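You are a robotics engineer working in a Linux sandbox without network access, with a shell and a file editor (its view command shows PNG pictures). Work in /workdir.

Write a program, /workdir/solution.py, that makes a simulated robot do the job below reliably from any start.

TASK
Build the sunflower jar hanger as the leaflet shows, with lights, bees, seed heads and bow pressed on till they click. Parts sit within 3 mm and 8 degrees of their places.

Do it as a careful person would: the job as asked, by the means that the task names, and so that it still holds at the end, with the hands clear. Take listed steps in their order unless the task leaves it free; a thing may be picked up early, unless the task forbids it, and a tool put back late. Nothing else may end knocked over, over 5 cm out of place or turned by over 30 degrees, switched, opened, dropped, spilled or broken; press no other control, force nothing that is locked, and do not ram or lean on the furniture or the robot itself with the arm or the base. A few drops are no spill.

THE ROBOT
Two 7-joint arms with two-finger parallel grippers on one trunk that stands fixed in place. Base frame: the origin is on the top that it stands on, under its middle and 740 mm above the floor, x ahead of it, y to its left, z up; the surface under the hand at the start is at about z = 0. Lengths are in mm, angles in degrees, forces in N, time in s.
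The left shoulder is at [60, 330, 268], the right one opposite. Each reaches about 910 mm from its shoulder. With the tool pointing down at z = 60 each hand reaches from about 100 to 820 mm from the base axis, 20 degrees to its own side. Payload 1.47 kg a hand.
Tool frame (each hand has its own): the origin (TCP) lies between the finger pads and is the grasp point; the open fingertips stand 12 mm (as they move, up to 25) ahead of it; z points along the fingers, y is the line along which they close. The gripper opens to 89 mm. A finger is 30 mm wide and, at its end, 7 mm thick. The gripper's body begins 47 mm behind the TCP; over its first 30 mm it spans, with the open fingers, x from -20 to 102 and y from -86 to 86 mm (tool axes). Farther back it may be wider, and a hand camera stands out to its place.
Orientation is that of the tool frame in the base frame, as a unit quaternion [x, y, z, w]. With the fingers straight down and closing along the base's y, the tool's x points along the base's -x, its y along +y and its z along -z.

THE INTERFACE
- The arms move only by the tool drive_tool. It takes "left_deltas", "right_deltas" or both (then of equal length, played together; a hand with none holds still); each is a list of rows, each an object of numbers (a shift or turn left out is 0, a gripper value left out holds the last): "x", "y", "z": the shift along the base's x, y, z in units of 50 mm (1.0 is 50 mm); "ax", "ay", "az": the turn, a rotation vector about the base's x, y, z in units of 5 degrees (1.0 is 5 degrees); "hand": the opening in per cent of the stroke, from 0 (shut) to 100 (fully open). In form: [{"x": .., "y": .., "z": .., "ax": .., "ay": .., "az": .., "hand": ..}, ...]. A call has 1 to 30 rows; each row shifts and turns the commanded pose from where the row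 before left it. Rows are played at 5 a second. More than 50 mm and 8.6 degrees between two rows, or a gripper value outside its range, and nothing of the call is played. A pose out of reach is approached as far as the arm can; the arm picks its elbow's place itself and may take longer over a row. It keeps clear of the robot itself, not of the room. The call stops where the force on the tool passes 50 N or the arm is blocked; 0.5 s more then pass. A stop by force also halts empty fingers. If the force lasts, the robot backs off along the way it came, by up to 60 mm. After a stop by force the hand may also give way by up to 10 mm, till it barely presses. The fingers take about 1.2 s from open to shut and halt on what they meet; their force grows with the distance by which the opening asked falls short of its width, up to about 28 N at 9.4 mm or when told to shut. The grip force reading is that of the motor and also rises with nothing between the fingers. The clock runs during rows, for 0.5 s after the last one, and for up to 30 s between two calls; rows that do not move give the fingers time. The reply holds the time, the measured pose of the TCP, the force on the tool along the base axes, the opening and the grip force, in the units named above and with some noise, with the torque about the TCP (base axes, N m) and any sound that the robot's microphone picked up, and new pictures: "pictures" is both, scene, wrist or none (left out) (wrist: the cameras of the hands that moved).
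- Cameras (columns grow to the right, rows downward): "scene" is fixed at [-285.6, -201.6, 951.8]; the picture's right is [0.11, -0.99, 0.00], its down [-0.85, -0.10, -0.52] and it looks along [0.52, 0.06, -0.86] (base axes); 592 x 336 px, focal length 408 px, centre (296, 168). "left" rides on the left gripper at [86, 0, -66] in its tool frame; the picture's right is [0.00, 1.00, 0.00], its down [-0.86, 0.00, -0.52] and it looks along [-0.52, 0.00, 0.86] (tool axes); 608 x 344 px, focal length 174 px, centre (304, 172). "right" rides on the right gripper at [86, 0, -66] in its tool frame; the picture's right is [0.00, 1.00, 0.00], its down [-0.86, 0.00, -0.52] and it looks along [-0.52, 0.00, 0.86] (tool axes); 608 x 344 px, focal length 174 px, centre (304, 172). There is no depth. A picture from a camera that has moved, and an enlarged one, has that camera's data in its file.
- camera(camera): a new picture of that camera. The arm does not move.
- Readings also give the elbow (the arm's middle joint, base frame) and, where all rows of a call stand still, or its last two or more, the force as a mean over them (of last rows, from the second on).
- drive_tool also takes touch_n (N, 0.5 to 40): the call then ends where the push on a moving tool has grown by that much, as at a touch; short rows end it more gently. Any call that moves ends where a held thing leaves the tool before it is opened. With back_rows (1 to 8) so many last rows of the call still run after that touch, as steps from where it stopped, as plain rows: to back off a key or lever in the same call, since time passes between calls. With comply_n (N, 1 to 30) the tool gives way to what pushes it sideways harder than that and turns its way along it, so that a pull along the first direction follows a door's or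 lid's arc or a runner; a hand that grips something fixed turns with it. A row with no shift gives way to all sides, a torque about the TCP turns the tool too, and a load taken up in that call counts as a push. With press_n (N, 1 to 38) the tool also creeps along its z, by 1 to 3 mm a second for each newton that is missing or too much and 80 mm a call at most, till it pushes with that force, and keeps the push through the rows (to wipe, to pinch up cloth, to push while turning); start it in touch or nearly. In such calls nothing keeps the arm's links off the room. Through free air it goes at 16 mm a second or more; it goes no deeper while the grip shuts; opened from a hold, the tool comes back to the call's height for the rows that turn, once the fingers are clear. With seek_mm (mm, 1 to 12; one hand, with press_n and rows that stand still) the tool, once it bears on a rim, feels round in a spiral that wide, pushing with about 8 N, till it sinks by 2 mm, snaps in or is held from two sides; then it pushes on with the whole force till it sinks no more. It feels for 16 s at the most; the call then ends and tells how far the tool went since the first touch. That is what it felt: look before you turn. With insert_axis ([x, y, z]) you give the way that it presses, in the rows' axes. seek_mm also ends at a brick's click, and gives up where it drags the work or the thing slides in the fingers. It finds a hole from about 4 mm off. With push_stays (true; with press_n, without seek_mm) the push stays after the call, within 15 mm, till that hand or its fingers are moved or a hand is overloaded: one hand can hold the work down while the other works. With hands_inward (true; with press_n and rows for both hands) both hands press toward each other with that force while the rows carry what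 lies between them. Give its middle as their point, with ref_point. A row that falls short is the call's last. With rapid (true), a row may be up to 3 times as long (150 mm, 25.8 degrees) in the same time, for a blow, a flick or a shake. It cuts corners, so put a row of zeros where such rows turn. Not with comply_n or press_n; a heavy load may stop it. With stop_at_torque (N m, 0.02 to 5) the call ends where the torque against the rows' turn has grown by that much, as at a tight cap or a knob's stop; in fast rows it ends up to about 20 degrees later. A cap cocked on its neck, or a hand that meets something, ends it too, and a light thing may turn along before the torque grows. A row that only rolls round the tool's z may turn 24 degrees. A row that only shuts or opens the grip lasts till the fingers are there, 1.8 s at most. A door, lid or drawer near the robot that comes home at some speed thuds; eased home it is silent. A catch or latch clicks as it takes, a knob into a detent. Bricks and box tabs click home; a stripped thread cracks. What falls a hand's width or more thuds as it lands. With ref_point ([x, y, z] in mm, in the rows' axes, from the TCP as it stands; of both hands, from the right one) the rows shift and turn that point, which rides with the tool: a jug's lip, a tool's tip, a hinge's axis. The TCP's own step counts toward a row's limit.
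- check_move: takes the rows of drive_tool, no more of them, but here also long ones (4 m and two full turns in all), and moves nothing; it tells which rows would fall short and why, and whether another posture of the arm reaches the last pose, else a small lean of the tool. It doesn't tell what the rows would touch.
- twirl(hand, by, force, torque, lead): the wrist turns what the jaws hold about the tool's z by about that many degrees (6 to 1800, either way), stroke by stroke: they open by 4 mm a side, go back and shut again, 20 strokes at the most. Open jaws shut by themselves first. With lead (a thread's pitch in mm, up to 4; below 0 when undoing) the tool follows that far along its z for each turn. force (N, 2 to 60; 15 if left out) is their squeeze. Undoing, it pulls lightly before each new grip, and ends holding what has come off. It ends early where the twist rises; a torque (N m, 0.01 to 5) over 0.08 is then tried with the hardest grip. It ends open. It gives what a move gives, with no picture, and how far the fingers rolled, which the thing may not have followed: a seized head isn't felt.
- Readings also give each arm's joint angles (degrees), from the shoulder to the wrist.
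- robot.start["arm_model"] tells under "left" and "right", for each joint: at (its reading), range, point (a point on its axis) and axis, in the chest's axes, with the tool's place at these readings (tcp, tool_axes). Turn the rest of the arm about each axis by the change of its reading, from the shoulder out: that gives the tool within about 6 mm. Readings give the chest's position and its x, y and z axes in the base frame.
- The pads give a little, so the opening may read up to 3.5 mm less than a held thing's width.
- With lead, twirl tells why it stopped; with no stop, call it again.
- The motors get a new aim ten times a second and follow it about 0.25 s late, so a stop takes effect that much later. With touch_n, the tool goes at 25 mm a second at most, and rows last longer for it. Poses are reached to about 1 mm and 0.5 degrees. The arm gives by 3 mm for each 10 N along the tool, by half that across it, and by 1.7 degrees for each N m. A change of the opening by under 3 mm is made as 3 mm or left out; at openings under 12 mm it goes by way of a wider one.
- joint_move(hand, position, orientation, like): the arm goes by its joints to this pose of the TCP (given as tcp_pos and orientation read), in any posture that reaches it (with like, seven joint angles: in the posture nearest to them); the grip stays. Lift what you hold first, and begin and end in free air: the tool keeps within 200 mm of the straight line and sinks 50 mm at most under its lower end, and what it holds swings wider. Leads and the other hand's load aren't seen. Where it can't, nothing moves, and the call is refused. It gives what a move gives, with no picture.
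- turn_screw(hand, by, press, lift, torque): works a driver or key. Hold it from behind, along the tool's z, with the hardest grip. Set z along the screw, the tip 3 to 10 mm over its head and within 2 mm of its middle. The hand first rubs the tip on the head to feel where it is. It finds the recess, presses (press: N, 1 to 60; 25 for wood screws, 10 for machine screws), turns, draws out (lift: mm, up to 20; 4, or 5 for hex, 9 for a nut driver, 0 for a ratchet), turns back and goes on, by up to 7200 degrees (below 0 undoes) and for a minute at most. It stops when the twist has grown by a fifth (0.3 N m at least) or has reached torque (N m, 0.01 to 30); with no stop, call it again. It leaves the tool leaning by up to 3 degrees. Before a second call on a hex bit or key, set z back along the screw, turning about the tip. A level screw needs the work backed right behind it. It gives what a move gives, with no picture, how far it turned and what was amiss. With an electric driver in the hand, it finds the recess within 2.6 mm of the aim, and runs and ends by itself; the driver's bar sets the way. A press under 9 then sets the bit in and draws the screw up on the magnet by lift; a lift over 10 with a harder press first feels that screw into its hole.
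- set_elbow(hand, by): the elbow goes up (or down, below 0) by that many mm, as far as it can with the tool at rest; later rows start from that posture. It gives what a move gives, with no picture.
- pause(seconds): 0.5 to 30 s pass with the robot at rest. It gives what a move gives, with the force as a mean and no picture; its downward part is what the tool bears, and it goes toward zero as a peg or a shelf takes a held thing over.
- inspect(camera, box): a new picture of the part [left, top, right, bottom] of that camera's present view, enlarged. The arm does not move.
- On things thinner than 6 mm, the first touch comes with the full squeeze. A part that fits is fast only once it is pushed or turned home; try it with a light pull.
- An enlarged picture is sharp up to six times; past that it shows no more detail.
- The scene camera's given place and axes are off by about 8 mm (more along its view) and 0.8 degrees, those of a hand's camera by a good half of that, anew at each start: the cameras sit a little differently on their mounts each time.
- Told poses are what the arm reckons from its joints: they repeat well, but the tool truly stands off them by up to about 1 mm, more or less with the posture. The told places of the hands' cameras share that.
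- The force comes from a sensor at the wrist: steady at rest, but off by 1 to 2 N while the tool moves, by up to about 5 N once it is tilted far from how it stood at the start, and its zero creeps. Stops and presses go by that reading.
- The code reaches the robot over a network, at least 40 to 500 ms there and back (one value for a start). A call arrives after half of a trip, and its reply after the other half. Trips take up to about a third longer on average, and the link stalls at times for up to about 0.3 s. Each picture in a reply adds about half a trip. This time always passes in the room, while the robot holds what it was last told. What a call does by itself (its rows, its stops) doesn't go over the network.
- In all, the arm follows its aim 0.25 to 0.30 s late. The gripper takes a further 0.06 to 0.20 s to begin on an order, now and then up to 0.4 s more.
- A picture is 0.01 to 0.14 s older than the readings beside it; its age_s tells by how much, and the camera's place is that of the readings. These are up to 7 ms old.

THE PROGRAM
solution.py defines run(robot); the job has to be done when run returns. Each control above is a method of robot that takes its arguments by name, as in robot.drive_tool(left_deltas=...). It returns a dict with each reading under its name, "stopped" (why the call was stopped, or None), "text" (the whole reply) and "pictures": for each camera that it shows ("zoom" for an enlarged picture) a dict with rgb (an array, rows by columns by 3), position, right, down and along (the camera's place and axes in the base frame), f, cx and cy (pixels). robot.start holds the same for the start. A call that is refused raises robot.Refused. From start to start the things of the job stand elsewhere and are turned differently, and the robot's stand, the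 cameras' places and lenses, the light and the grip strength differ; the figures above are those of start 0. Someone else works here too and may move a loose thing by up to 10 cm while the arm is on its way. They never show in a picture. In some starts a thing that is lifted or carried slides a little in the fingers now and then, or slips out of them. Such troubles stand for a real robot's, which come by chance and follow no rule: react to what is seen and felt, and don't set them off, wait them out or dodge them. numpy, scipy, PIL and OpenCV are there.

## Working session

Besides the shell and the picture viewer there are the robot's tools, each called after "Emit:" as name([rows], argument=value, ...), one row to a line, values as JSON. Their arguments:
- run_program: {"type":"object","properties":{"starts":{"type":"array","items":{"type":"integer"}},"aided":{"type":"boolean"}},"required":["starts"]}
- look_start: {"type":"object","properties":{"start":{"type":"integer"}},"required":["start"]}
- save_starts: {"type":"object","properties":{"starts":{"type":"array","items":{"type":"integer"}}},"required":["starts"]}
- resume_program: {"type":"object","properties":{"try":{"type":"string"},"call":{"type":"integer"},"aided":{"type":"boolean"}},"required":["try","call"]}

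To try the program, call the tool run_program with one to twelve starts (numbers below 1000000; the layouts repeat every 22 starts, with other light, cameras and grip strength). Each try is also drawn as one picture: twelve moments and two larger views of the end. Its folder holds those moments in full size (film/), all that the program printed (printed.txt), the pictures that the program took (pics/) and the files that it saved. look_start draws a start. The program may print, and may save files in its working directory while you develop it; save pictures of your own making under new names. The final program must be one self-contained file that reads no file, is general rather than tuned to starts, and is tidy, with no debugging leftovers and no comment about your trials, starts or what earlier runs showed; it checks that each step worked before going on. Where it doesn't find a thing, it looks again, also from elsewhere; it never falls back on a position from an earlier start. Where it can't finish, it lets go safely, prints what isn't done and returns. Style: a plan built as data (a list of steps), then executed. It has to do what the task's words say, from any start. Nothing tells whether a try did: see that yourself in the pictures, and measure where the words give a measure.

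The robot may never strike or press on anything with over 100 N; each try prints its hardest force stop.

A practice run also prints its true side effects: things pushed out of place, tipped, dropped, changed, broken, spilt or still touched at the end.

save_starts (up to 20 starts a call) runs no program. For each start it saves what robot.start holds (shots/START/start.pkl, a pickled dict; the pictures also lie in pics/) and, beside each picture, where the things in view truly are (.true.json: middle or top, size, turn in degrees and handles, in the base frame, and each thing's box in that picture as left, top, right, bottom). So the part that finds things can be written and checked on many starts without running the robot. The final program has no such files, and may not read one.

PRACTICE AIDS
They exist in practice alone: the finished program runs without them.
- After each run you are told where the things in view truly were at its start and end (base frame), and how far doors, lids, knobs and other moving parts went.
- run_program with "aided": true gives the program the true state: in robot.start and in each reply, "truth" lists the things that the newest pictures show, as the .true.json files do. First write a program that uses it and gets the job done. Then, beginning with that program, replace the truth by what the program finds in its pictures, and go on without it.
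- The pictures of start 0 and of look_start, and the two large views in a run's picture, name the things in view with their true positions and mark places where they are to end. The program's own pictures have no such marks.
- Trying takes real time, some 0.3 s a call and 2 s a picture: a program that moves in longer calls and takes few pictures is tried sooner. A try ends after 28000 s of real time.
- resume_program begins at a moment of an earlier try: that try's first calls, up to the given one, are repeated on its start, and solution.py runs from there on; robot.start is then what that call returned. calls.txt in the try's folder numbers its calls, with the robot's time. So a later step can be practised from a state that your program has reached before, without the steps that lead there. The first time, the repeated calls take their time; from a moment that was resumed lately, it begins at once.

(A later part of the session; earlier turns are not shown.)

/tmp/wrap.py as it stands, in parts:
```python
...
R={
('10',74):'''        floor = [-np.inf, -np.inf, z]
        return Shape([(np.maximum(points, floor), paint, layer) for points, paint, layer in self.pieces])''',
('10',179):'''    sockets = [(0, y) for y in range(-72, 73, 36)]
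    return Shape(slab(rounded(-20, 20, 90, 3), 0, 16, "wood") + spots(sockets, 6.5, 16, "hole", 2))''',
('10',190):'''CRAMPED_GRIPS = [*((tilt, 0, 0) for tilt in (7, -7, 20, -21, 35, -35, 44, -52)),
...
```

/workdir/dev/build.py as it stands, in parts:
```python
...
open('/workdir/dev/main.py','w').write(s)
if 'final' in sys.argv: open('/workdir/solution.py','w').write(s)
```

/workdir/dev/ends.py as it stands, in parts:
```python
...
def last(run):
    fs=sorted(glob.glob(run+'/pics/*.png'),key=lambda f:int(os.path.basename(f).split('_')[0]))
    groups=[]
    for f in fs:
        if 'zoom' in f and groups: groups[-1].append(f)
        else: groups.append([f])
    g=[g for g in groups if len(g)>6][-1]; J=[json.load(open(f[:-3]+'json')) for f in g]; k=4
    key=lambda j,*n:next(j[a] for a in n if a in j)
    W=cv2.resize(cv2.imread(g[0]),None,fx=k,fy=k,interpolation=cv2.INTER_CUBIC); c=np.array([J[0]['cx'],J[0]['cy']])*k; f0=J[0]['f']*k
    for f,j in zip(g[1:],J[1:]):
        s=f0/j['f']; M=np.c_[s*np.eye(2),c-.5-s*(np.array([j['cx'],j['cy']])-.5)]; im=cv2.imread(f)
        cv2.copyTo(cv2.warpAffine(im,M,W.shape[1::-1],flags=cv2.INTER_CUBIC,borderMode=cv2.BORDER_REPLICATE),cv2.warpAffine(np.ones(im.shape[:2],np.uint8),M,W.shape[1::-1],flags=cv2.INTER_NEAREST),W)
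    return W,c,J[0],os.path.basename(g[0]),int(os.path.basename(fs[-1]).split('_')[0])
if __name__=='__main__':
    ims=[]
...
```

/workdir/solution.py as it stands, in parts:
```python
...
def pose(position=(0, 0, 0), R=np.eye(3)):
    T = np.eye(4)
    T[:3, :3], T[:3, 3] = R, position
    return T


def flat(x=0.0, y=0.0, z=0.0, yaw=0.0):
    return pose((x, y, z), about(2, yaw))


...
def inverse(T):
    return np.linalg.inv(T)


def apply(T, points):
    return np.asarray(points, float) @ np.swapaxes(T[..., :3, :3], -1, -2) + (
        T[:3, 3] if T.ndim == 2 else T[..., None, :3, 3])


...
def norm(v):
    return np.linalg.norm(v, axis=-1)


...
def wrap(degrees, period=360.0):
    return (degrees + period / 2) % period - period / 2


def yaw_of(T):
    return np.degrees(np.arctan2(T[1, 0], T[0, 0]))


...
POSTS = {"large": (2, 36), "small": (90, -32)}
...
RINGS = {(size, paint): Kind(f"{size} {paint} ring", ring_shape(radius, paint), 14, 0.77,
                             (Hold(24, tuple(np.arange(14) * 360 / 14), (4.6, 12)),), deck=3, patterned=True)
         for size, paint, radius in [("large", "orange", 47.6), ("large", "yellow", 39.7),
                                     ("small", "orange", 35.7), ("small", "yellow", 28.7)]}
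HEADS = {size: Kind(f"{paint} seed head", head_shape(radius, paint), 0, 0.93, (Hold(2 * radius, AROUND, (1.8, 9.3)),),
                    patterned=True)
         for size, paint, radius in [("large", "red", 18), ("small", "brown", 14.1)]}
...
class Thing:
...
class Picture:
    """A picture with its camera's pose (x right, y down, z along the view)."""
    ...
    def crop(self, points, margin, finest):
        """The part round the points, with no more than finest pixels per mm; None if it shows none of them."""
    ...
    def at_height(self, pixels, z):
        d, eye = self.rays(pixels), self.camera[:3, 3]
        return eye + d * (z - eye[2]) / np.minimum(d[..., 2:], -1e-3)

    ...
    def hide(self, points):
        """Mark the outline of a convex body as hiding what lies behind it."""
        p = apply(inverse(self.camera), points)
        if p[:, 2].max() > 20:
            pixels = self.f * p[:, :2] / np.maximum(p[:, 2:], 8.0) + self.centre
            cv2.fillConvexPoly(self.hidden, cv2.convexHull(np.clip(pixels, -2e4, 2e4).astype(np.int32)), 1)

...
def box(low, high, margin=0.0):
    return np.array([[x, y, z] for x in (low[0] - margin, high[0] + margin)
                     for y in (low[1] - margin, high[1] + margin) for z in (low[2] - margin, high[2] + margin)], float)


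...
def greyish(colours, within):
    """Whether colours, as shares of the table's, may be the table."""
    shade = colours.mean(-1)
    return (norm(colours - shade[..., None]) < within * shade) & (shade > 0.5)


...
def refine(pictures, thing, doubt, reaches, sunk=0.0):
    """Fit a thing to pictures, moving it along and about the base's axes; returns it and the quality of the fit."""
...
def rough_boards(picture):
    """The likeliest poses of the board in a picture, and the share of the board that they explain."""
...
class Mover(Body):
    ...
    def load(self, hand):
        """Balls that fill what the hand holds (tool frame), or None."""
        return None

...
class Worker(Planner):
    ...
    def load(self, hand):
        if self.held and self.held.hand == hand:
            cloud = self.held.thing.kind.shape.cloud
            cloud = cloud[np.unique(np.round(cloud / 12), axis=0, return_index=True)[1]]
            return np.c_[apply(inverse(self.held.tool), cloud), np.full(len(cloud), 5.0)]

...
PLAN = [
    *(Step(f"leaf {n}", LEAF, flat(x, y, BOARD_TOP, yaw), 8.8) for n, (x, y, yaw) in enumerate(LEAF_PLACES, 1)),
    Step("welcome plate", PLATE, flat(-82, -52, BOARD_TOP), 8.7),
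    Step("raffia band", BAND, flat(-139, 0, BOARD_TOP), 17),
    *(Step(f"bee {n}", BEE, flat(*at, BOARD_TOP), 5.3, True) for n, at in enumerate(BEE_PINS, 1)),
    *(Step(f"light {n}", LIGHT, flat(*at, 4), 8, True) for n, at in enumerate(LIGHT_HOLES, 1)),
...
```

```bash
cd /workdir; sed -n 812,955p solution.py; sed -n 1066,1122p solution.py; sed -n 1325,1340p solution.py; sed -n 1409,1470p solution.py; sed -n 1596,1666p solution.py; f=$(ls runs/049_start122/pics/1206_right.json runs/049_start122/pics/1207*json); cat $f
```

```text
# ---------------------------------------------------------------- pictures

@dataclass
class Picture:
    """A picture with its camera's pose (x right, y down, z along the view)."""
    rgb: np.ndarray
    camera: np.ndarray
    f: float
    centre: np.ndarray
    hand: str = None
    tool: np.ndarray = None
    opening: float = STROKE
    white: np.ndarray = None
    hidden: np.ndarray = None
    gloom: float = 1.0  # share of the usual light that may be left in the shadows

    def __post_init__(self):
        if self.hidden is None:
            self.hidden = np.zeros(self.rgb.shape[:2], np.uint8)

    @cached_property
    def colours(self):
        """The colours as shares of the table's."""
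        return blur(self.rgb, 0.7) / np.float32(self.white)

    def crop(self, points, margin, finest):
        """The part round the points, with no more than finest pixels per mm; None if it shows none of them."""
        pixels = self.project(points)
        ahead = pixels[:, 0] > -1e4
        if not ahead.any():
            return None
        scale = np.median(self.scale(points[ahead]))
        low = np.maximum(pixels[ahead].min(0) - margin * scale - 8, 0).astype(int)
        high = np.minimum(pixels[ahead].max(0) + margin * scale + 8, self.hidden.shape[::-1]).astype(int)
        k = min(finest / scale, 1.0)
        if (high - low).min() * k < 12:
            return None
        rgb, hidden = (cv2.resize(a[low[1]:high[1], low[0]:high[0]], None, fx=k, fy=k, interpolation=how)
                       for a, how in ((self.rgb, cv2.INTER_AREA), (self.hidden, cv2.INTER_NEAREST)))
        return replace(self, rgb=rgb, hidden=hidden, f=self.f * k, centre=(self.centre - low + 0.5) * k - 0.5)

    def from_above(self, low, high, z=6.0, step=1.0):
        """The same view as a map of the level z between two corners, with step mm to the pixel."""
        eye, size = self.camera[:3, 3], np.int32((np.asarray(high) - low) / step)
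        top = replace(self, camera=pose(eye, about(0, 180.0)), f=(eye[2] - z) / step,
                      centre=np.array([eye[0] - low[0], high[1] - eye[1]]) / step)
        source = self.crop(top.at_height(box((0, 0, 0), (*size, 0))[:, :2], z), 1e4, 2 / step) or self
        warp = source.matrix() @ inverse(top.matrix())
        top.rgb, top.hidden = (cv2.warpPerspective(a, warp, size, flags=how | cv2.WARP_INVERSE_MAP, borderValue=1)
                               for a, how in ((source.rgb, cv2.INTER_LINEAR), (source.hidden, cv2.INTER_NEAREST)))
        return top

    def matrix(self):
        """Turns a direction in the base's axes into a pixel."""
        return np.array([[self.f, 0, self.centre[0]], [0, self.f, self.centre[1]], [0, 0, 1]]) @ self.camera[:3, :3].T

    def project(self, points):
        p = apply(inverse(self.camera), points)
        pixels = self.f * p[..., :2] / np.maximum(p[..., 2:], 1e-3) + self.centre
        return np.where(p[..., 2:] > 5, pixels, -1e4)

    def rays(self, pixels):
        d = (np.asarray(pixels, float) - self.centre) / self.f
        return np.concatenate([d, np.ones(d.shape[:-1] + (1,))], -1) @ self.camera[:3, :3].T

    def at_height(self, pixels, z):
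        d, eye = self.rays(pixels), self.camera[:3, 3]
        return eye + d * (z - eye[2]) / np.minimum(d[..., 2:], -1e-3)

    def scale(self, points):
        """Pixels per mm at these points."""
        return self.f / np.maximum(apply(inverse(self.camera), points)[..., 2], 10.0)

    def shows(self, pixels, border=2):
        """Whether the pixels lie in the picture and aren't hidden by the robot."""
        h, w = self.hidden.shape
        u, v = pixels[..., 0], pixels[..., 1]
        inside = (u > border) & (u < w - 1 - border) & (v > border) & (v < h - 1 - border)
        return inside & (self.hidden[np.clip(v, 0, h - 1).astype(int), np.clip(u, 0, w - 1).astype(int)] == 0)

    def hide(self, points):
        """Mark the outline of a convex body as hiding what lies behind it."""
        p = apply(inverse(self.camera), points)
        if p[:, 2].max() > 20:
            pixels = self.f * p[:, :2] / np.maximum(p[:, 2:], 8.0) + self.centre
            cv2.fillConvexPoly(self.hidden, cv2.convexHull(np.clip(pixels, -2e4, 2e4).astype(np.int32)), 1)

    def hide_fingers(self, margin):
        tip, y = fingertip(self.opening), self.opening / 2
        for s in (-1, 1):
            for x, y0, y1, z0, z1 in ((15, y, y + 7, tip - 40, tip), (9, y, y + 12, tip - 45, tip - 14),
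                                      (16, y + 2, y + 20, tip - 56, tip - 38), (17, y + 8, y + 42, -80, tip - 50)):
                self.hide(apply(self.tool, box((-x, min(s * y0, s * y1), z0), (x, max(s * y0, s * y1), z1), margin)))
        self.hide(apply(self.tool, box((-20, -45, -75), (20, 45, -47), margin)))

    def hide_balls(self, balls):
        for ball in balls:
            self.hide(ball[:3] + ball[3] * SPHERE)


def box(low, high, margin=0.0):
    return np.array([[x, y, z] for x in (low[0] - margin, high[0] + margin)
                     for y in (low[1] - margin, high[1] + margin) for z in (low[2] - margin, high[2] + margin)], float)


SPHERE = unit(np.array([[x, y, z] for x in (-1, 0, 1) for y in (-1, 0, 1) for z in (-1, 0, 1) if x or y or z], float))


def sample(image, pixels):
    """The image's values at these pixels, whatever the shape of their array."""
    grid = np.float32(pixels).reshape(-1, 2)
    padded = np.resize(grid, (len(grid) // 1024 + 1, 1024, 2))
    values = cv2.remap(image, padded, None, cv2.INTER_LINEAR, borderMode=cv2.BORDER_REPLICATE)
    return values.reshape((-1,) + image.shape[2:])[:len(grid)].reshape(pixels.shape[:-1] + image.shape[2:])


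def blur(image, sigma):
    return cv2.GaussianBlur(np.float32(image), (0, 0), max(sigma, 0.1))


def smooth(image, sigma):
    """A wide blur, done at a quarter of the size."""
    small = cv2.resize(np.float32(image), None, fx=0.25, fy=0.25, interpolation=cv2.INTER_AREA)
    return cv2.resize(blur(small, sigma / 4), image.shape[1::-1])


def greyish(colours, within):
    """Whether colours, as shares of the table's, may be the table."""
    shade = colours.mean(-1)
    return (norm(colours - shade[..., None]) < within * shade) & (shade > 0.5)


# The patches of the leaflet's print: middle and half size on the sheet, how dark they are, and whether drawn aslant.
LEAFLET_INK = [
    (-151, 224, 46, 24, .6, 1), (-51, 225, 46, 24, .3, 1), (46, 221, 47, 23, .3, 1), (149, 223, 47, 23, .3, 1),
    (-153, 132, 45, 23, .3, 1), (-52, 135, 47, 23, .3, 1), (48, 134, 47, 24, .3, 1), (142, 124, 46, 26, .3, 1),
    (-139, 31, 36, 20, .3, 1), (-20, 54, 54, 31, .6, 1), (-73, 70, 7, 22, .8, 1), (134, 51, 48, 35, .6, 0),
    (81, 51, 6, 24, .8, 0), (-23, 66, 15, 11, -.4, 0), (129, 61, 14, 14, -.4, 0), (157, 40, 10, 11, -.4, 0),
    (-1, 41, 10, 8, -.4, 0), (-59, 54, 10, 8, -.4, 0), (103, 34, 9, 9, -.4, 0), (-12, 290, 188, 9, .5, 0),
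    *((-196 + 100.5 * (k % 4), 267 - 87.5 * (k // 4), 4, 7, .6, 0) for k in range(9))]


def on_leaflet(u, v):


def fit(pictures, shape, place, doubt, reaches=(4.0, 1.5, 0.7)):
    """Fit a shape's edges to pictures.

    place(x, picture) is the shape's pose for the unknowns x, which lie near 0 within about doubt.
    Returns x, and the share of the edges that were found.
    """
    doubt = np.asarray(doubt, float)
    x, found = np.zeros(len(doubt)), 0.0
    for reach in reaches:
        slopes, places, worths, blurs, bold = [], [], [], [], []
        for whole in pictures:
            T = place(x, whole)
            p = whole.crop(apply(T, shape.points), 2 * reach + 3, 7 / reach)
            points, pixels, normals, inside, outside = edges(p, shape, T) if p else [()] * 5
            if len(points) < 8:
                continue
            scale = p.scale(apply(T, points))[:, None]
            at, worth = edge_profiles(p, pixels, normals, inside, outside, 8)
            moved = np.array([p.project(apply(place(x + 0.01 * e, whole), points)) for e in np.eye(len(x))])
            slopes.append(((moved - pixels) * normals).sum(-1).T / 0.01 / scale)
            places.append(at / scale)
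            worths.append(worth)
            blurs.append(1 / scale)
            bold.append(np.where(inside == outside, 0.2, 1.0))
        if not slopes:
            return x, 0.0
        J, places, worths, pixel = (np.vstack(a) for a in (slopes, places, worths, blurs))
        dx, rows = np.zeros(len(x)), np.arange(len(J))
        for width in np.repeat([1.0, 0.5, 0.25], 3) * reach:
            width = np.maximum(width, pixel)
            weights = worths / (1 + ((places - (J @ dx)[:, None]) / width) ** 2) ** 2
            best = weights.argmax(1)
            w = weights[rows, best] / (pixel[:, 0] + 0.2) ** 2
            dx = np.linalg.solve(J.T * w @ J + np.diag(doubt ** -2), J.T * w @ places[rows, best] - x / doubt ** 2)
        x = x + dx
        on_edge = np.abs(places - (J @ dx)[:, None]) < 0.25 + pixel
        found = np.average((worths * on_edge).max(1), weights=np.hstack(bold))
    return x, found


# ---------------------------------------------------------------- finding things in pictures

LEVEL, ASLANT = [4, 4, 0.01, 0.01, 0.01, 12], [4, 4, 4, 15, 15, 12]  # how far a guess may be off, in mm and degrees
GOOD, FAIR = 0.72, 0.62  # least quality of a fit that counts: for a new find, and for a thing that was expected there


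def refine(pictures, thing, doubt, reaches, sunk=0.0):
    """Fit a thing to pictures, moving it along and about the base's axes; returns it and the quality of the fit."""
    shape = thing.kind.shape.above(sunk) if sunk > 0 else thing.kind.shape
    pivot = pose(thing.middle)
    start = inverse(pivot) @ thing.pose
    x, found = fit(pictures, shape, lambda x, _: pivot @ twist(x) @ start, doubt, reaches)
    return Thing(thing.kind, pivot @ twist(x) @ start), found / thing.kind.clear




def rough_boards(picture):
    """The likeliest poses of the board in a picture, and the share of the board that they explain."""
    top = Map(picture, (-300, -900), (950, 900), 4.0)
    blue = top.open - top.cost(list(PAINTS).index("blue")) > 0.4
    count, labels = cv2.connectedComponents(cv2.morphologyEx(np.uint8(blue), cv2.MORPH_OPEN, np.ones((4, 4))))
    if count < 2:
        return [], 0.0
    patch = cv2.dilate(np.uint8(labels == 1 + np.bincount(labels.ravel())[1:].argmax()), np.ones((30, 30)))
    matches = top.matches(BOARD, np.eye(4), patch)
    return distinct([T for _, _, T in matches], 2), matches[0][1]


# ---------------------------------------------------------------- driving the robot

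    def picture(self, data, hand, subject=None):
        """Wrap a whole picture: apply the camera's calibration, and mark the robot unless behind the subject."""
        axes = np.column_stack([data["right"], data["down"], data["along"]])
        camera = pose(data["position"], Rotation.from_matrix(axes).as_matrix())
        p = Picture(data["rgb"], camera, data["f"], np.array([data["cx"], data["cy"]]) - 0.5)
        if hand in HANDS:
            p.hand, p.tool, p.opening = hand, self.tool(hand), self.opening(hand)
            p.camera = camera @ self.mount_error[hand]
            p.hide_fingers(1.0 if hand in self.calibrated else 7.0)
        balls = np.vstack([self.balls(arm)[:12 if arm == hand else None] * [1, 1, 1, 0.85] for arm in HANDS]
                          + [FIXED_BALLS * [1, 1, 1, 0.8]])
        if subject is not None:
            balls = balls[norm(balls[:, :3] - camera[:3, 3]) < norm(subject - camera[:3, 3]) + 0.5 * balls[:, 3]]
        p.hide_balls(balls)
        colours = p.rgb[::2, ::2][p.hidden[::2, ::2] == 0]
        grey = colours[greyish(colours / np.array([153.0, 146.0, 152.0]), 0.13)]
        p.white = np.median(grey, 0) if len(grey) > 500 else np.array([153.0, 146.0, 152.0])
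        return p

    def look(self, hand, subject=None):
        """A new picture, taken once the arm has come to rest."""
        self.call("pause", seconds=0.5)
        return self.picture(self.call("camera", camera=hand)["pictures"][hand], hand, subject)

    def enlarge(self, whole, points=None, margin=0.0, zoom=6.0, tiles=1):
        """The part of the present view round the points, pieced together from enlarged pictures."""
        size = np.array(whole.hidden.shape[::-1])
        low, high = np.zeros(2), size
        if points is not None:
            pixels, spread = whole.project(points), margin * whole.scale(points)[:, None]
            ahead = pixels[:, 0] > -1e4
            if not ahead.any():
                return whole
            low = np.clip((pixels - spread)[ahead].min(0), 0, size - 8)
            high = np.clip((pixels + spread)[ahead].max(0), low + 8, size)
        zoom = min(zoom, tiles / ((high - low) / size).max())
        if zoom < 1.3:
            return whole
        tile = np.ceil(size / zoom - 1e-6).astype(int)
        count = np.minimum(np.ceil((high - low) / tile - 1e-6), tiles).astype(int)
        span = np.minimum(count * tile, size)
        corner = np.clip(np.round((low + high - span) / 2), 0, size - span).astype(int)
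        k = (size / tile).min()
        part = np.s_[corner[1]:corner[1] + span[1], corner[0]:corner[0] + span[0]]
        rgb, hidden = (cv2.resize(a[part], None, fx=k, fy=k) for a in (whole.rgb, whole.hidden))
        centre = (whole.centre - corner + 0.5) * k - 0.5
        result = replace(whole, rgb=rgb.copy(), hidden=hidden, f=whole.f * k, centre=centre)
        for index in np.ndindex(*count):
            start = corner + np.minimum(index * tile, span - tile)
            if whole.hidden[start[1]:start[1] + tile[1], start[0]:start[0] + tile[0]].mean() > 0.95:
                continue
            data = self.call("inspect", camera=whole.hand, box=np.r_[start, start + tile].tolist())["pictures"]["zoom"]
            factor = result.f / data["f"]
            warp = np.c_[factor * np.eye(2), result.centre - factor * (np.array([data["cx"], data["cy"]]) - 0.5)]
            piece = cv2.warpAffine(data["rgb"], warp, rgb.shape[1::-1],
                                   flags=cv2.INTER_CUBIC, borderMode=cv2.BORDER_REPLICATE)
            inside = cv2.warpAffine(np.ones_like(data["rgb"][..., 0]), warp, rgb.shape[1::-1], flags=cv2.INTER_NEAREST)
            gain = np.array(cv2.mean(rgb, inside)[:3]) / np.maximum(cv2.mean(piece, inside)[:3], 1)
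            cv2.copyTo(cv2.transform(piece, np.diag(gain)), inside, result.rgb)
        return result


        return np.vstack(clouds)

    def get_bearings(self):
        """Find the leaflet and the board, turning the hands if need be, and calibrate both cameras."""
        pictures = [self.picture(data, name) for name, data in self.robot.start["pictures"].items()]
        for turn in (40, -80, None):
            self.leaflet = find_leaflet(pictures)
            poses, share = max((rough_boards(p) for p in pictures), key=lambda found: found[1])
            if self.leaflet is not None and share > 0.15:
                break
            if turn is None:
                raise Trouble("the leaflet and the board can't be found")
            for hand in HANDS:
                self.shift(hand, [0, 0, 30, 0, 0, turn], touch_n=10)
                pictures.append(self.look(hand))
        self.board = Thing(BOARD, poses[0])
        views = [view for hand in sorted(HANDS, key=lambda hand: -norm(SHOULDER[hand] - self.board.middle))
                 for view in self.calibrate(hand)]
        self.leaflet = find_leaflet(views, self.leaflet)
        self.lay_out_cells()

    def calibrate(self, hand):
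        """Find how the camera sits on its mount, from views of the board from several sides; returns these."""
        wholes, views, yaws = [], [], list(range(0, 360, 20))
        for along, slopes in ((0, (25, 10, 40)), (100, (10, 25)), (-100, (35, 20)), (0, (5, 20))) * 2:
            aim = apply(self.board.pose, [along, 0, BOARD_TOP])
            try:
                if len(views) == 4 or not (self.view(hand, aim, 240, slopes, yaws or AROUND)
                                           or self.view(hand, aim, 280, (10, 30, 45))):
                    continue
            except Trouble:
                continue
            wholes.append(self.look(hand))
            if not views:
                self.find_board(wholes[0])
            views.append(self.enlarge(wholes[-1], self.board.points, 8, 4, 2))
            yaws = [yaw for yaw in yaws if abs(wrap(yaw - yaw_of(self.tool(hand)) - 180)) > 55]
        start = self.board.pose

        def place(x, picture):
            return picture.camera @ inverse(twist(x[:6])) @ inverse(picture.camera) @ start @ flat(*x[6:])

        x, found = fit(views, BOARD.shape, place, [5, 5, 5, 0.6, 0.6, 0.6, 20, 20, 0.02, 5], (12, 6, 3, 1.5, 0.7, 0.7))
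        if found < 0.6 * BOARD.clear:
            raise Trouble(f"the {hand} camera can't be calibrated on the board")
        self.mount_error[hand], self.board.pose = twist(x[:6]), start @ flat(*x[6:])
        self.calibrated.add(hand)
        return [replace(whole, camera=whole.camera @ self.mount_error[hand]) for whole in wholes]

    def find_board(self, whole):
        """Look for the board all over the picture."""
        guesses = [refine([whole], Thing(BOARD, T), [10, 10, 5, 1, 1, 4], (12, 6, 3, 1.5))
                   for T in [*rough_boards(whole)[0], self.board.pose]]
        self.board.pose = levelled(max(guesses, key=lambda guess: guess[1])[0].pose)

    def sight_board(self, whole, near, covered=()):
        """Measure the board anew, most closely round a point."""
        whole = replace(whole, hidden=whole.hidden.copy())
        for thing in [*self.fitted, *self.things, *covered]:
            whole.hide(thing.points)
        pictures, before = [whole, self.enlarge(whole, near[None], 70, 3)], self.board.pose
        for reaches in ((3, 1.5, 0.7), (6, 3, 1.5, 0.7)):
            board, quality = refine(pictures, Thing(BOARD, levelled(self.board.pose)), [3, 3, 1, 0.1, 0.1, 1], reaches)
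            if quality > FAIR:
                self.board.pose = board.pose
                return
            self.find_board(whole)
        self.board.pose = before
        raise Trouble("the board can't be made out")

    def on_table(self, points, past_foot=-3):
{"position": [210.7, -115.1, 396.4], "right": [-1.0, 0.0027, -0.0028], "down": [0.0027, 1.0, -0.001], "along": [0.0028, -0.001, -1.0], "f": 174.2, "cx": 304.0, "cy": 172.0, "age_s": 0.103}{"position": [210.7, -115.1, 396.4], "right": [-1.0, 0.0027, -0.0028], "down": [0.0027, 1.0, -0.001], "along": [0.0028, -0.001, -1.0], "f": 521.0, "cx": 296.5, "cy": 179.5, "age_s": 0.113}
```

```bash
cd /workdir; cat > dev/measure_end.py <<'E'
"offset and turn of every part against its seat, from the last survey picture of each run"
import sys,glob,os,json,importlib.util,numpy as np,cv2
from multiprocessing import Pool
sp=importlib.util.spec_from_file_location('S','/workdir/solution.py'); S=importlib.util.module_from_spec(sp); sys.modules['S']=S; sp.loader.exec_module(S)
def last(run):
    fs=sorted(glob.glob(run+'/pics/*.png'),key=lambda f:int(os.path.basename(f).split('_')[0])); groups=[]
    for f in fs:
        if 'zoom' in f and groups: groups[-1].append(f)
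        else: groups.append([f])
    g=[g for g in groups if len(g)>6][-1]; J=[json.load(open(f[:-3]+'json')) for f in g]; k=5
    W=cv2.resize(cv2.imread(g[0]),None,fx=k,fy=k,interpolation=cv2.INTER_CUBIC); c=np.array([J[0]['cx'],J[0]['cy']])*k; f0=J[0]['f']*k
    base=W.copy()
    for f,j in zip(g[1:],J[1:]):
        s=f0/j['f']; M=np.c_[s*np.eye(2),c-.5-s*(np.array([j['cx'],j['cy']])-.5)]; im=cv2.imread(f)
        piece=cv2.warpAffine(im,M,W.shape[1::-1],flags=cv2.INTER_CUBIC,borderMode=cv2.BORDER_REPLICATE); ins=cv2.warpAffine(np.ones(im.shape[:2],np.uint8),M,W.shape[1::-1],flags=cv2.INTER_NEAREST)
        gain=np.array(cv2.mean(base,ins)[:3])/np.maximum(cv2.mean(piece,ins)[:3],1); cv2.copyTo(cv2.transform(piece,np.diag(gain)),ins,W)
    j=J[0]; cam=S.pose(j['position'],S.Rotation.from_matrix(np.column_stack([j['right'],j['down'],j['along']])).as_matrix())
    p=S.Picture(np.ascontiguousarray(W[...,::-1]),cam,f0,c-.5)
    col=p.rgb[::8,::8].reshape(-1,3); p.white=np.median(col[S.greyish(col/np.array([153.,146,152]),.16)],0)
    return p
def measure(run):
    p=last(run); small=p.crop(S.box((-300,-900,0),(950,900,0)),1e4,0.6)
    small=S.replace(p,rgb=cv2.resize(p.rgb,None,fx=.2,fy=.2,interpolation=cv2.INTER_AREA),f=p.f/5,centre=(p.centre+.5)/5-.5,hidden=None)
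    cands=[]
    for T in S.rough_boards(small)[0]:
        for T2 in (T,T@S.flat(yaw=180)):
            b,q=S.refine([p],S.Thing(S.BOARD,T2),[10,10,5,1,1,4],(12,6,3,1.5))
            w=S.replace(p,hidden=p.hidden.copy())
            for st in S.PLAN: w.hide(S.Thing(st.kind,b.pose@st.seat).points)
            cands.append(S.refine([w],b,[3,3,5,.7,.7,1],(3,1.5,.7,.7)))
    b,bq=max(cands,key=lambda c:c[1]); out={}
    for n,st in enumerate(S.PLAN):
        seat=b.pose@st.seat; w=S.replace(p,hidden=p.hidden.copy(),gloom=.4)
        for o in S.PLAN[n+1:]:
            if o.kind in S.RINGS.values():
                for pts,_,_ in o.kind.shape.pieces: w.hide(S.apply(b.pose@o.seat,pts))
            elif o.kind in S.HEADS.values() or o.kind is S.BOW: w.hide(S.Thing(o.kind,b.pose@o.seat).points)
        t,q=max((S.refine([w],S.Thing(st.kind,seat@S.flat(yaw=y)),[3,3,.01,.01,.01,8],(4,2,1,.7),S.BOARD_TOP-st.seat[2,3]) for y in ((0,-9,9) if st.kind.turns else (0,))),key=lambda c:c[1])
        rel=S.inverse(seat)@t.pose
        out[st.name]=(float(S.norm(rel[:2,3])),float(S.wrap(S.yaw_of(rel),360/st.kind.turns)) if st.kind.turns else 0.,float(q))
    return run,bq,out
if __name__=='__main__':
    cv2.setNumThreads(1)
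    with Pool(4) as P: R=P.map(measure,sys.argv[1:])
    for run,bq,o in R:
        d=max(o,key=lambda k:o[k][0]); a=max(o,key=lambda k:abs(o[k][1])); q=min(o,key=lambda k:o[k][2])
        print(f'{run[-8:]} board fit {bq:.2f} | worst offset {o[d][0]:.1f} mm ({d}) | worst turn {o[a][1]:+.1f} ({a}) | poorest fit {o[q][2]:.2f} ({q})')
    for k in R[0][2]:
        A=np.array([o[k] for _,_,o in R]); print(f'{k:20s} offset mean {A[:,0].mean():.1f} max {A[:,0].max():.1f} | turn min {A[:,1].min():+.1f} max {A[:,1].max():+.1f} | fit min {A[:,2].min():.2f}')
E
OMP_NUM_THREADS=1 OPENBLAS_NUM_THREADS=1 timeout 560 python3 dev/measure_end.py runs/048_* runs/049_*
```

```text
start110 board fit 0.29 | worst offset 3.8 mm (leaf 3) | worst turn -19.4 (welcome plate) | poorest fit 0.00 (leaf 1)
start111 board fit 0.63 | worst offset 0.7 mm (small orange ring) | worst turn +2.7 (small orange ring) | poorest fit 0.73 (leaf 3)
start112 board fit 0.21 | worst offset 3.0 mm (large yellow ring) | worst turn -11.4 (bee 1) | poorest fit 0.04 (leaf 2)
start113 board fit 0.13 | worst offset 2.6 mm (bow) | worst turn +10.8 (bee 2) | poorest fit 0.00 (leaf 1)
start114 board fit 0.39 | worst offset 2.6 mm (light 5) | worst turn -10.2 (leaf 3) | poorest fit 0.00 (leaf 1)
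start115 board fit 0.70 | worst offset 0.6 mm (leaf 3) | worst turn +0.7 (large yellow ring) | poorest fit 0.80 (leaf 3)
start116 board fit 0.71 | worst offset 0.5 mm (welcome plate) | worst turn -0.8 (small yellow ring) | poorest fit 0.83 (leaf 2)
start117 board fit 0.15 | worst offset 3.0 mm (light 5) | worst turn +14.6 (leaf 2) | poorest fit 0.00 (light 1)
start118 board fit 0.18 | worst offset 4.7 mm (bee 1) | worst turn +12.5 (bee 1) | poorest fit 0.00 (leaf 1)
start119 board fit 0.66 | worst offset 0.5 mm (small yellow ring) | worst turn +0.8 (bee 3) | poorest fit 0.74 (leaf 2)
start120 board fit 0.73 | worst offset 0.6 mm (small orange ring) | worst turn +1.2 (bow) | poorest fit 0.77 (leaf 2)
start121 board fit 0.69 | worst offset 0.7 mm (leaf 3) | worst turn -1.6 (large orange ring) | poorest fit 0.80 (leaf 3)
start122 board fit 0.14 | worst offset 3.0 mm (large yellow ring) | worst turn -13.6 (bow) | poorest fit 0.02 (light 3)
start123 board fit 0.74 | worst offset 0.6 mm (welcome plate) | worst turn -0.8 (bee 2) | poorest fit 0.83 (leaf 2)
start124 board fit 0.24 | worst offset 4.1 mm (bee 3) | worst turn -11.1 (bee 2) | poorest fit 0.00 (leaf 1)
start125 board fit 0.19 | worst offset 3.1 mm (light 2) | worst turn +16.3 (leaf 1) | poorest fit 0.00 (welcome plate)
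start126 board fit 0.14 | worst offset 5.4 mm (brown seed head) | worst turn -17.4 (bee 1) | poorest fit 0.01 (bee 3)
start127 board fit 0.63 | worst offset 0.6 mm (welcome plate) | worst turn +0.5 (large orange ring) | poorest fit 0.64 (leaf 3)
start128 board fit 0.69 | worst offset 0.7 mm (small orange ring) | worst turn +0.8 (bee 3) | poorest fit 0.74 (light 3)
start129 board fit 0.74 | worst offset 0.5 mm (raffia band) | worst turn -1.3 (bee 2) | poorest fit 0.82 (leaf 2)
start130 board fit 0.21 | worst offset 4.9 mm (bee 3) | worst turn -16.0 (bee 3) | poorest fit 0.02 (leaf 2)
start131 board fit 0.24 | worst offset 4.2 mm (bow) | worst turn -13.1 (bow) | poorest fit 0.00 (leaf 1)
leaf 1               offset mean 0.5 max 2.0 | turn min -12.0 max +16.3 | fit min 0.00
leaf 2               offset mean 0.7 max 2.9 | turn min -9.4 max +14.6 | fit min 0.00
leaf 3               offset mean 1.1 max 3.8 | turn min -11.6 max +10.0 | fit min 0.02
welcome plate        offset mean 1.1 max 3.3 | turn min -19.4 max +10.4 | fit min 0.00
raffia band          offset mean 1.0 max 2.7 | turn min -11.2 max +9.0 | fit min 0.00
bee 1                offset mean 1.1 max 4.7 | turn min -17.4 max +12.5 | fit min 0.00
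bee 2                offset mean 0.6 max 3.3 | turn min -11.1 max +10.8 | fit min 0.00
bee 3                offset mean 0.7 max 4.9 | turn min -16.0 max +8.9 | fit min 0.00
light 1              offset mean 0.6 max 2.8 | turn min +0.0 max +0.0 | fit min 0.00
light 2              offset mean 0.6 max 3.1 | turn min +0.0 max +0.0 | fit min 0.00
light 3              offset mean 0.2 max 1.3 | turn min +0.0 max +0.0 | fit min 0.00
light 4              offset mean 1.1 max 3.8 | turn min +0.0 max +0.0 | fit min 0.00
light 5              offset mean 1.0 max 3.9 | turn min +0.0 max +0.0 | fit min 0.03
large orange ring    offset mean 0.8 max 4.4 | turn min -9.0 max +10.0 | fit min 0.00
small orange ring    offset mean 0.9 max 2.9 | turn min -9.8 max +8.3 | fit min 0.00
large yellow ring    offset mean 1.0 max 4.2 | turn min -7.9 max +10.0 | fit min 0.00
small yellow ring    offset mean 0.7 max 2.7 | turn min -11.7 max +10.3 | fit min 0.00
red seed head        offset mean 0.5 max 2.9 | turn min +0.0 max +0.0 | fit min 0.00
brown seed head      offset mean 0.7 max 5.4 | turn min +0.0 max +0.0 | fit min 0.00
bow                  offset mean 0.8 max 4.2 | turn min -13.6 max +2.2 | fit min 0.00
```

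```bash
cd /workdir; python3 - <<'E'
s=open('dev/measure_end.py').read()
a=s.index("    p=last(run);"); b=s.index("    b,bq=max(")
s=s[:a]+'''    p=last(run); C=p.colours
    yellow=np.uint8((C[...,2]<.5*C[...,1])&(C[...,1]>.72*C[...,0])&(C[...,1]<C[...,0])&(C[...,0]>.45))
    yellow=cv2.morphologyEx(yellow,cv2.MORPH_OPEN,np.ones((5,5)))
    cs=sorted(cv2.findContours(yellow,cv2.RETR_EXTERNAL,cv2.CHAIN_APPROX_NONE)[0],key=lambda c:-cv2.contourArea(cv2.convexHull(c)))[:4]
    mids=[p.at_height(np.array(cv2.minEnclosingCircle(c)[0]),37) for c in cs]
    L,M=(np.array(S.POSTS[k],float) for k in ('large','small')); cands=[]
    for A in mids:
        for B in mids:
            if abs(S.norm(A-B)-S.norm(L-M))>12: continue
            yaw=np.degrees(np.arctan2(*(B-A)[1::-1])-np.arctan2(*(M-L)[::-1]))
            b=S.Thing(S.BOARD,S.flat(*((A+B)/2)[:2],0,yaw)@S.flat(*-(L+M)/2))
            for doubt,reaches in (([6,6,5,.7,.7,4],(6,3,1.5)),([3,3,5,.7,.7,1],(3,1.5,.7,.7))):
                w=S.replace(p,hidden=p.hidden.copy())
                for st in S.PLAN: w.hide(S.Thing(st.kind,b.pose@st.seat).points)
                b,q=S.refine([w],b,doubt,reaches)
            cands.append((b,q))
    if not cands: return run,0.,{st.name:(np.nan,np.nan,0.) for st in S.PLAN}
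'''+s[b:]
open('dev/measure_end.py','w').write(s)
E
OMP_NUM_THREADS=1 OPENBLAS_NUM_THREADS=1 timeout 560 python3 dev/measure_end.py runs/048_* runs/049_*; cmp solution.py dev/final_v2.py && echo unchanged
```

```text
start110 board fit 0.70 | worst offset 0.6 mm (welcome plate) | worst turn -0.5 (bow) | poorest fit 0.81 (light 3)
start111 board fit 0.63 | worst offset 0.6 mm (small orange ring) | worst turn +2.7 (small orange ring) | poorest fit 0.73 (leaf 3)
start112 board fit 0.78 | worst offset 0.6 mm (welcome plate) | worst turn +2.1 (small orange ring) | poorest fit 0.73 (small yellow ring)
start113 board fit 0.68 | worst offset 0.6 mm (raffia band) | worst turn -1.5 (bee 2) | poorest fit 0.82 (leaf 2)
start114 board fit 0.71 | worst offset 0.6 mm (raffia band) | worst turn +1.2 (leaf 2) | poorest fit 0.83 (leaf 2)
start115 board fit 0.70 | worst offset 0.6 mm (leaf 3) | worst turn +0.7 (large yellow ring) | poorest fit 0.80 (leaf 3)
start116 board fit 0.71 | worst offset 0.5 mm (welcome plate) | worst turn -0.8 (small yellow ring) | poorest fit 0.83 (leaf 2)
start117 board fit 0.75 | worst offset 0.5 mm (small orange ring) | worst turn +1.5 (large orange ring) | poorest fit 0.75 (leaf 2)
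start118 board fit 0.72 | worst offset 1.4 mm (welcome plate) | worst turn -3.3 (welcome plate) | poorest fit 0.79 (leaf 1)
start119 board fit 0.47 | worst offset 4.3 mm (light 1) | worst turn -12.8 (bow) | poorest fit 0.44 (bow)
start120 board fit 0.73 | worst offset 0.6 mm (small orange ring) | worst turn +1.2 (bow) | poorest fit 0.77 (leaf 2)
start121 board fit 0.69 | worst offset 0.7 mm (leaf 3) | worst turn -1.7 (large orange ring) | poorest fit 0.81 (leaf 3)
start122 board fit 0.77 | worst offset 0.5 mm (large orange ring) | worst turn +3.0 (large orange ring) | poorest fit 0.84 (leaf 1)
start123 board fit 0.73 | worst offset 0.6 mm (welcome plate) | worst turn -0.8 (bee 2) | poorest fit 0.83 (leaf 2)
start124 board fit 0.65 | worst offset 0.6 mm (welcome plate) | worst turn +1.0 (large yellow ring) | poorest fit 0.64 (large orange ring)
start125 board fit 0.66 | worst offset 0.6 mm (leaf 3) | worst turn -1.1 (bow) | poorest fit 0.75 (leaf 3)
start126 board fit 0.80 | worst offset 0.7 mm (welcome plate) | worst turn -1.0 (small orange ring) | poorest fit 0.82 (leaf 1)
start127 board fit 0.63 | worst offset 0.6 mm (welcome plate) | worst turn +0.4 (large orange ring) | poorest fit 0.64 (leaf 3)
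start128 board fit 0.69 | worst offset 0.7 mm (small orange ring) | worst turn -0.5 (small orange ring) | poorest fit 0.73 (light 3)
start129 board fit 0.73 | worst offset 0.5 mm (raffia band) | worst turn -1.3 (bee 2) | poorest fit 0.82 (leaf 2)
start130 board fit 0.65 | worst offset 0.6 mm (small orange ring) | worst turn -2.6 (bee 2) | poorest fit 0.73 (leaf 1)
start131 board fit 0.71 | worst offset 0.6 mm (welcome plate) | worst turn -0.6 (bee 1) | poorest fit 0.63 (small yellow ring)
leaf 1               offset mean 0.5 max 2.7 | turn min -0.2 max +0.2 | fit min 0.73
leaf 2               offset mean 0.5 max 2.0 | turn min -0.3 max +1.2 | fit min 0.72
leaf 3               offset mean 0.5 max 2.5 | turn min -0.3 max +0.6 | fit min 0.64
welcome plate        offset mean 0.7 max 3.2 | turn min -3.3 max +0.5 | fit min 0.77
raffia band          offset mean 0.6 max 4.1 | turn min -0.2 max +0.2 | fit min 0.79
bee 1                offset mean 0.3 max 4.1 | turn min -1.3 max +0.7 | fit min 0.82
bee 2                offset mean 0.2 max 3.1 | turn min -2.6 max +0.5 | fit min 0.81
bee 3                offset mean 0.1 max 0.7 | turn min -0.7 max +0.9 | fit min 0.82
light 1              offset mean 0.3 max 4.3 | turn min +0.0 max +0.0 | fit min 0.87
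light 2              offset mean 0.3 max 3.6 | turn min +0.0 max +0.0 | fit min 0.78
light 3              offset mean 0.3 max 3.0 | turn min +0.0 max +0.0 | fit min 0.73
light 4              offset mean 0.3 max 2.9 | turn min +0.0 max +0.0 | fit min 0.79
light 5              offset mean 0.2 max 1.2 | turn min +0.0 max +0.0 | fit min 0.75
large orange ring    offset mean 0.5 max 3.5 | turn min -1.7 max +3.0 | fit min 0.64
small orange ring    offset mean 0.5 max 1.4 | turn min -2.4 max +2.7 | fit min 0.73
large yellow ring    offset mean 0.5 max 3.7 | turn min -1.8 max +1.0 | fit min 0.76
small yellow ring    offset mean 0.4 max 1.6 | turn min -1.2 max +0.5 | fit min 0.63
red seed head        offset mean 0.3 max 3.4 | turn min +0.0 max +0.0 | fit min 0.70
brown seed head      offset mean 0.3 max 1.5 | turn min +0.0 max +0.0 | fit min 0.65
bow                  offset mean 0.1 max 0.3 | turn min -12.8 max +1.2 | fit min 0.44
unchanged
```

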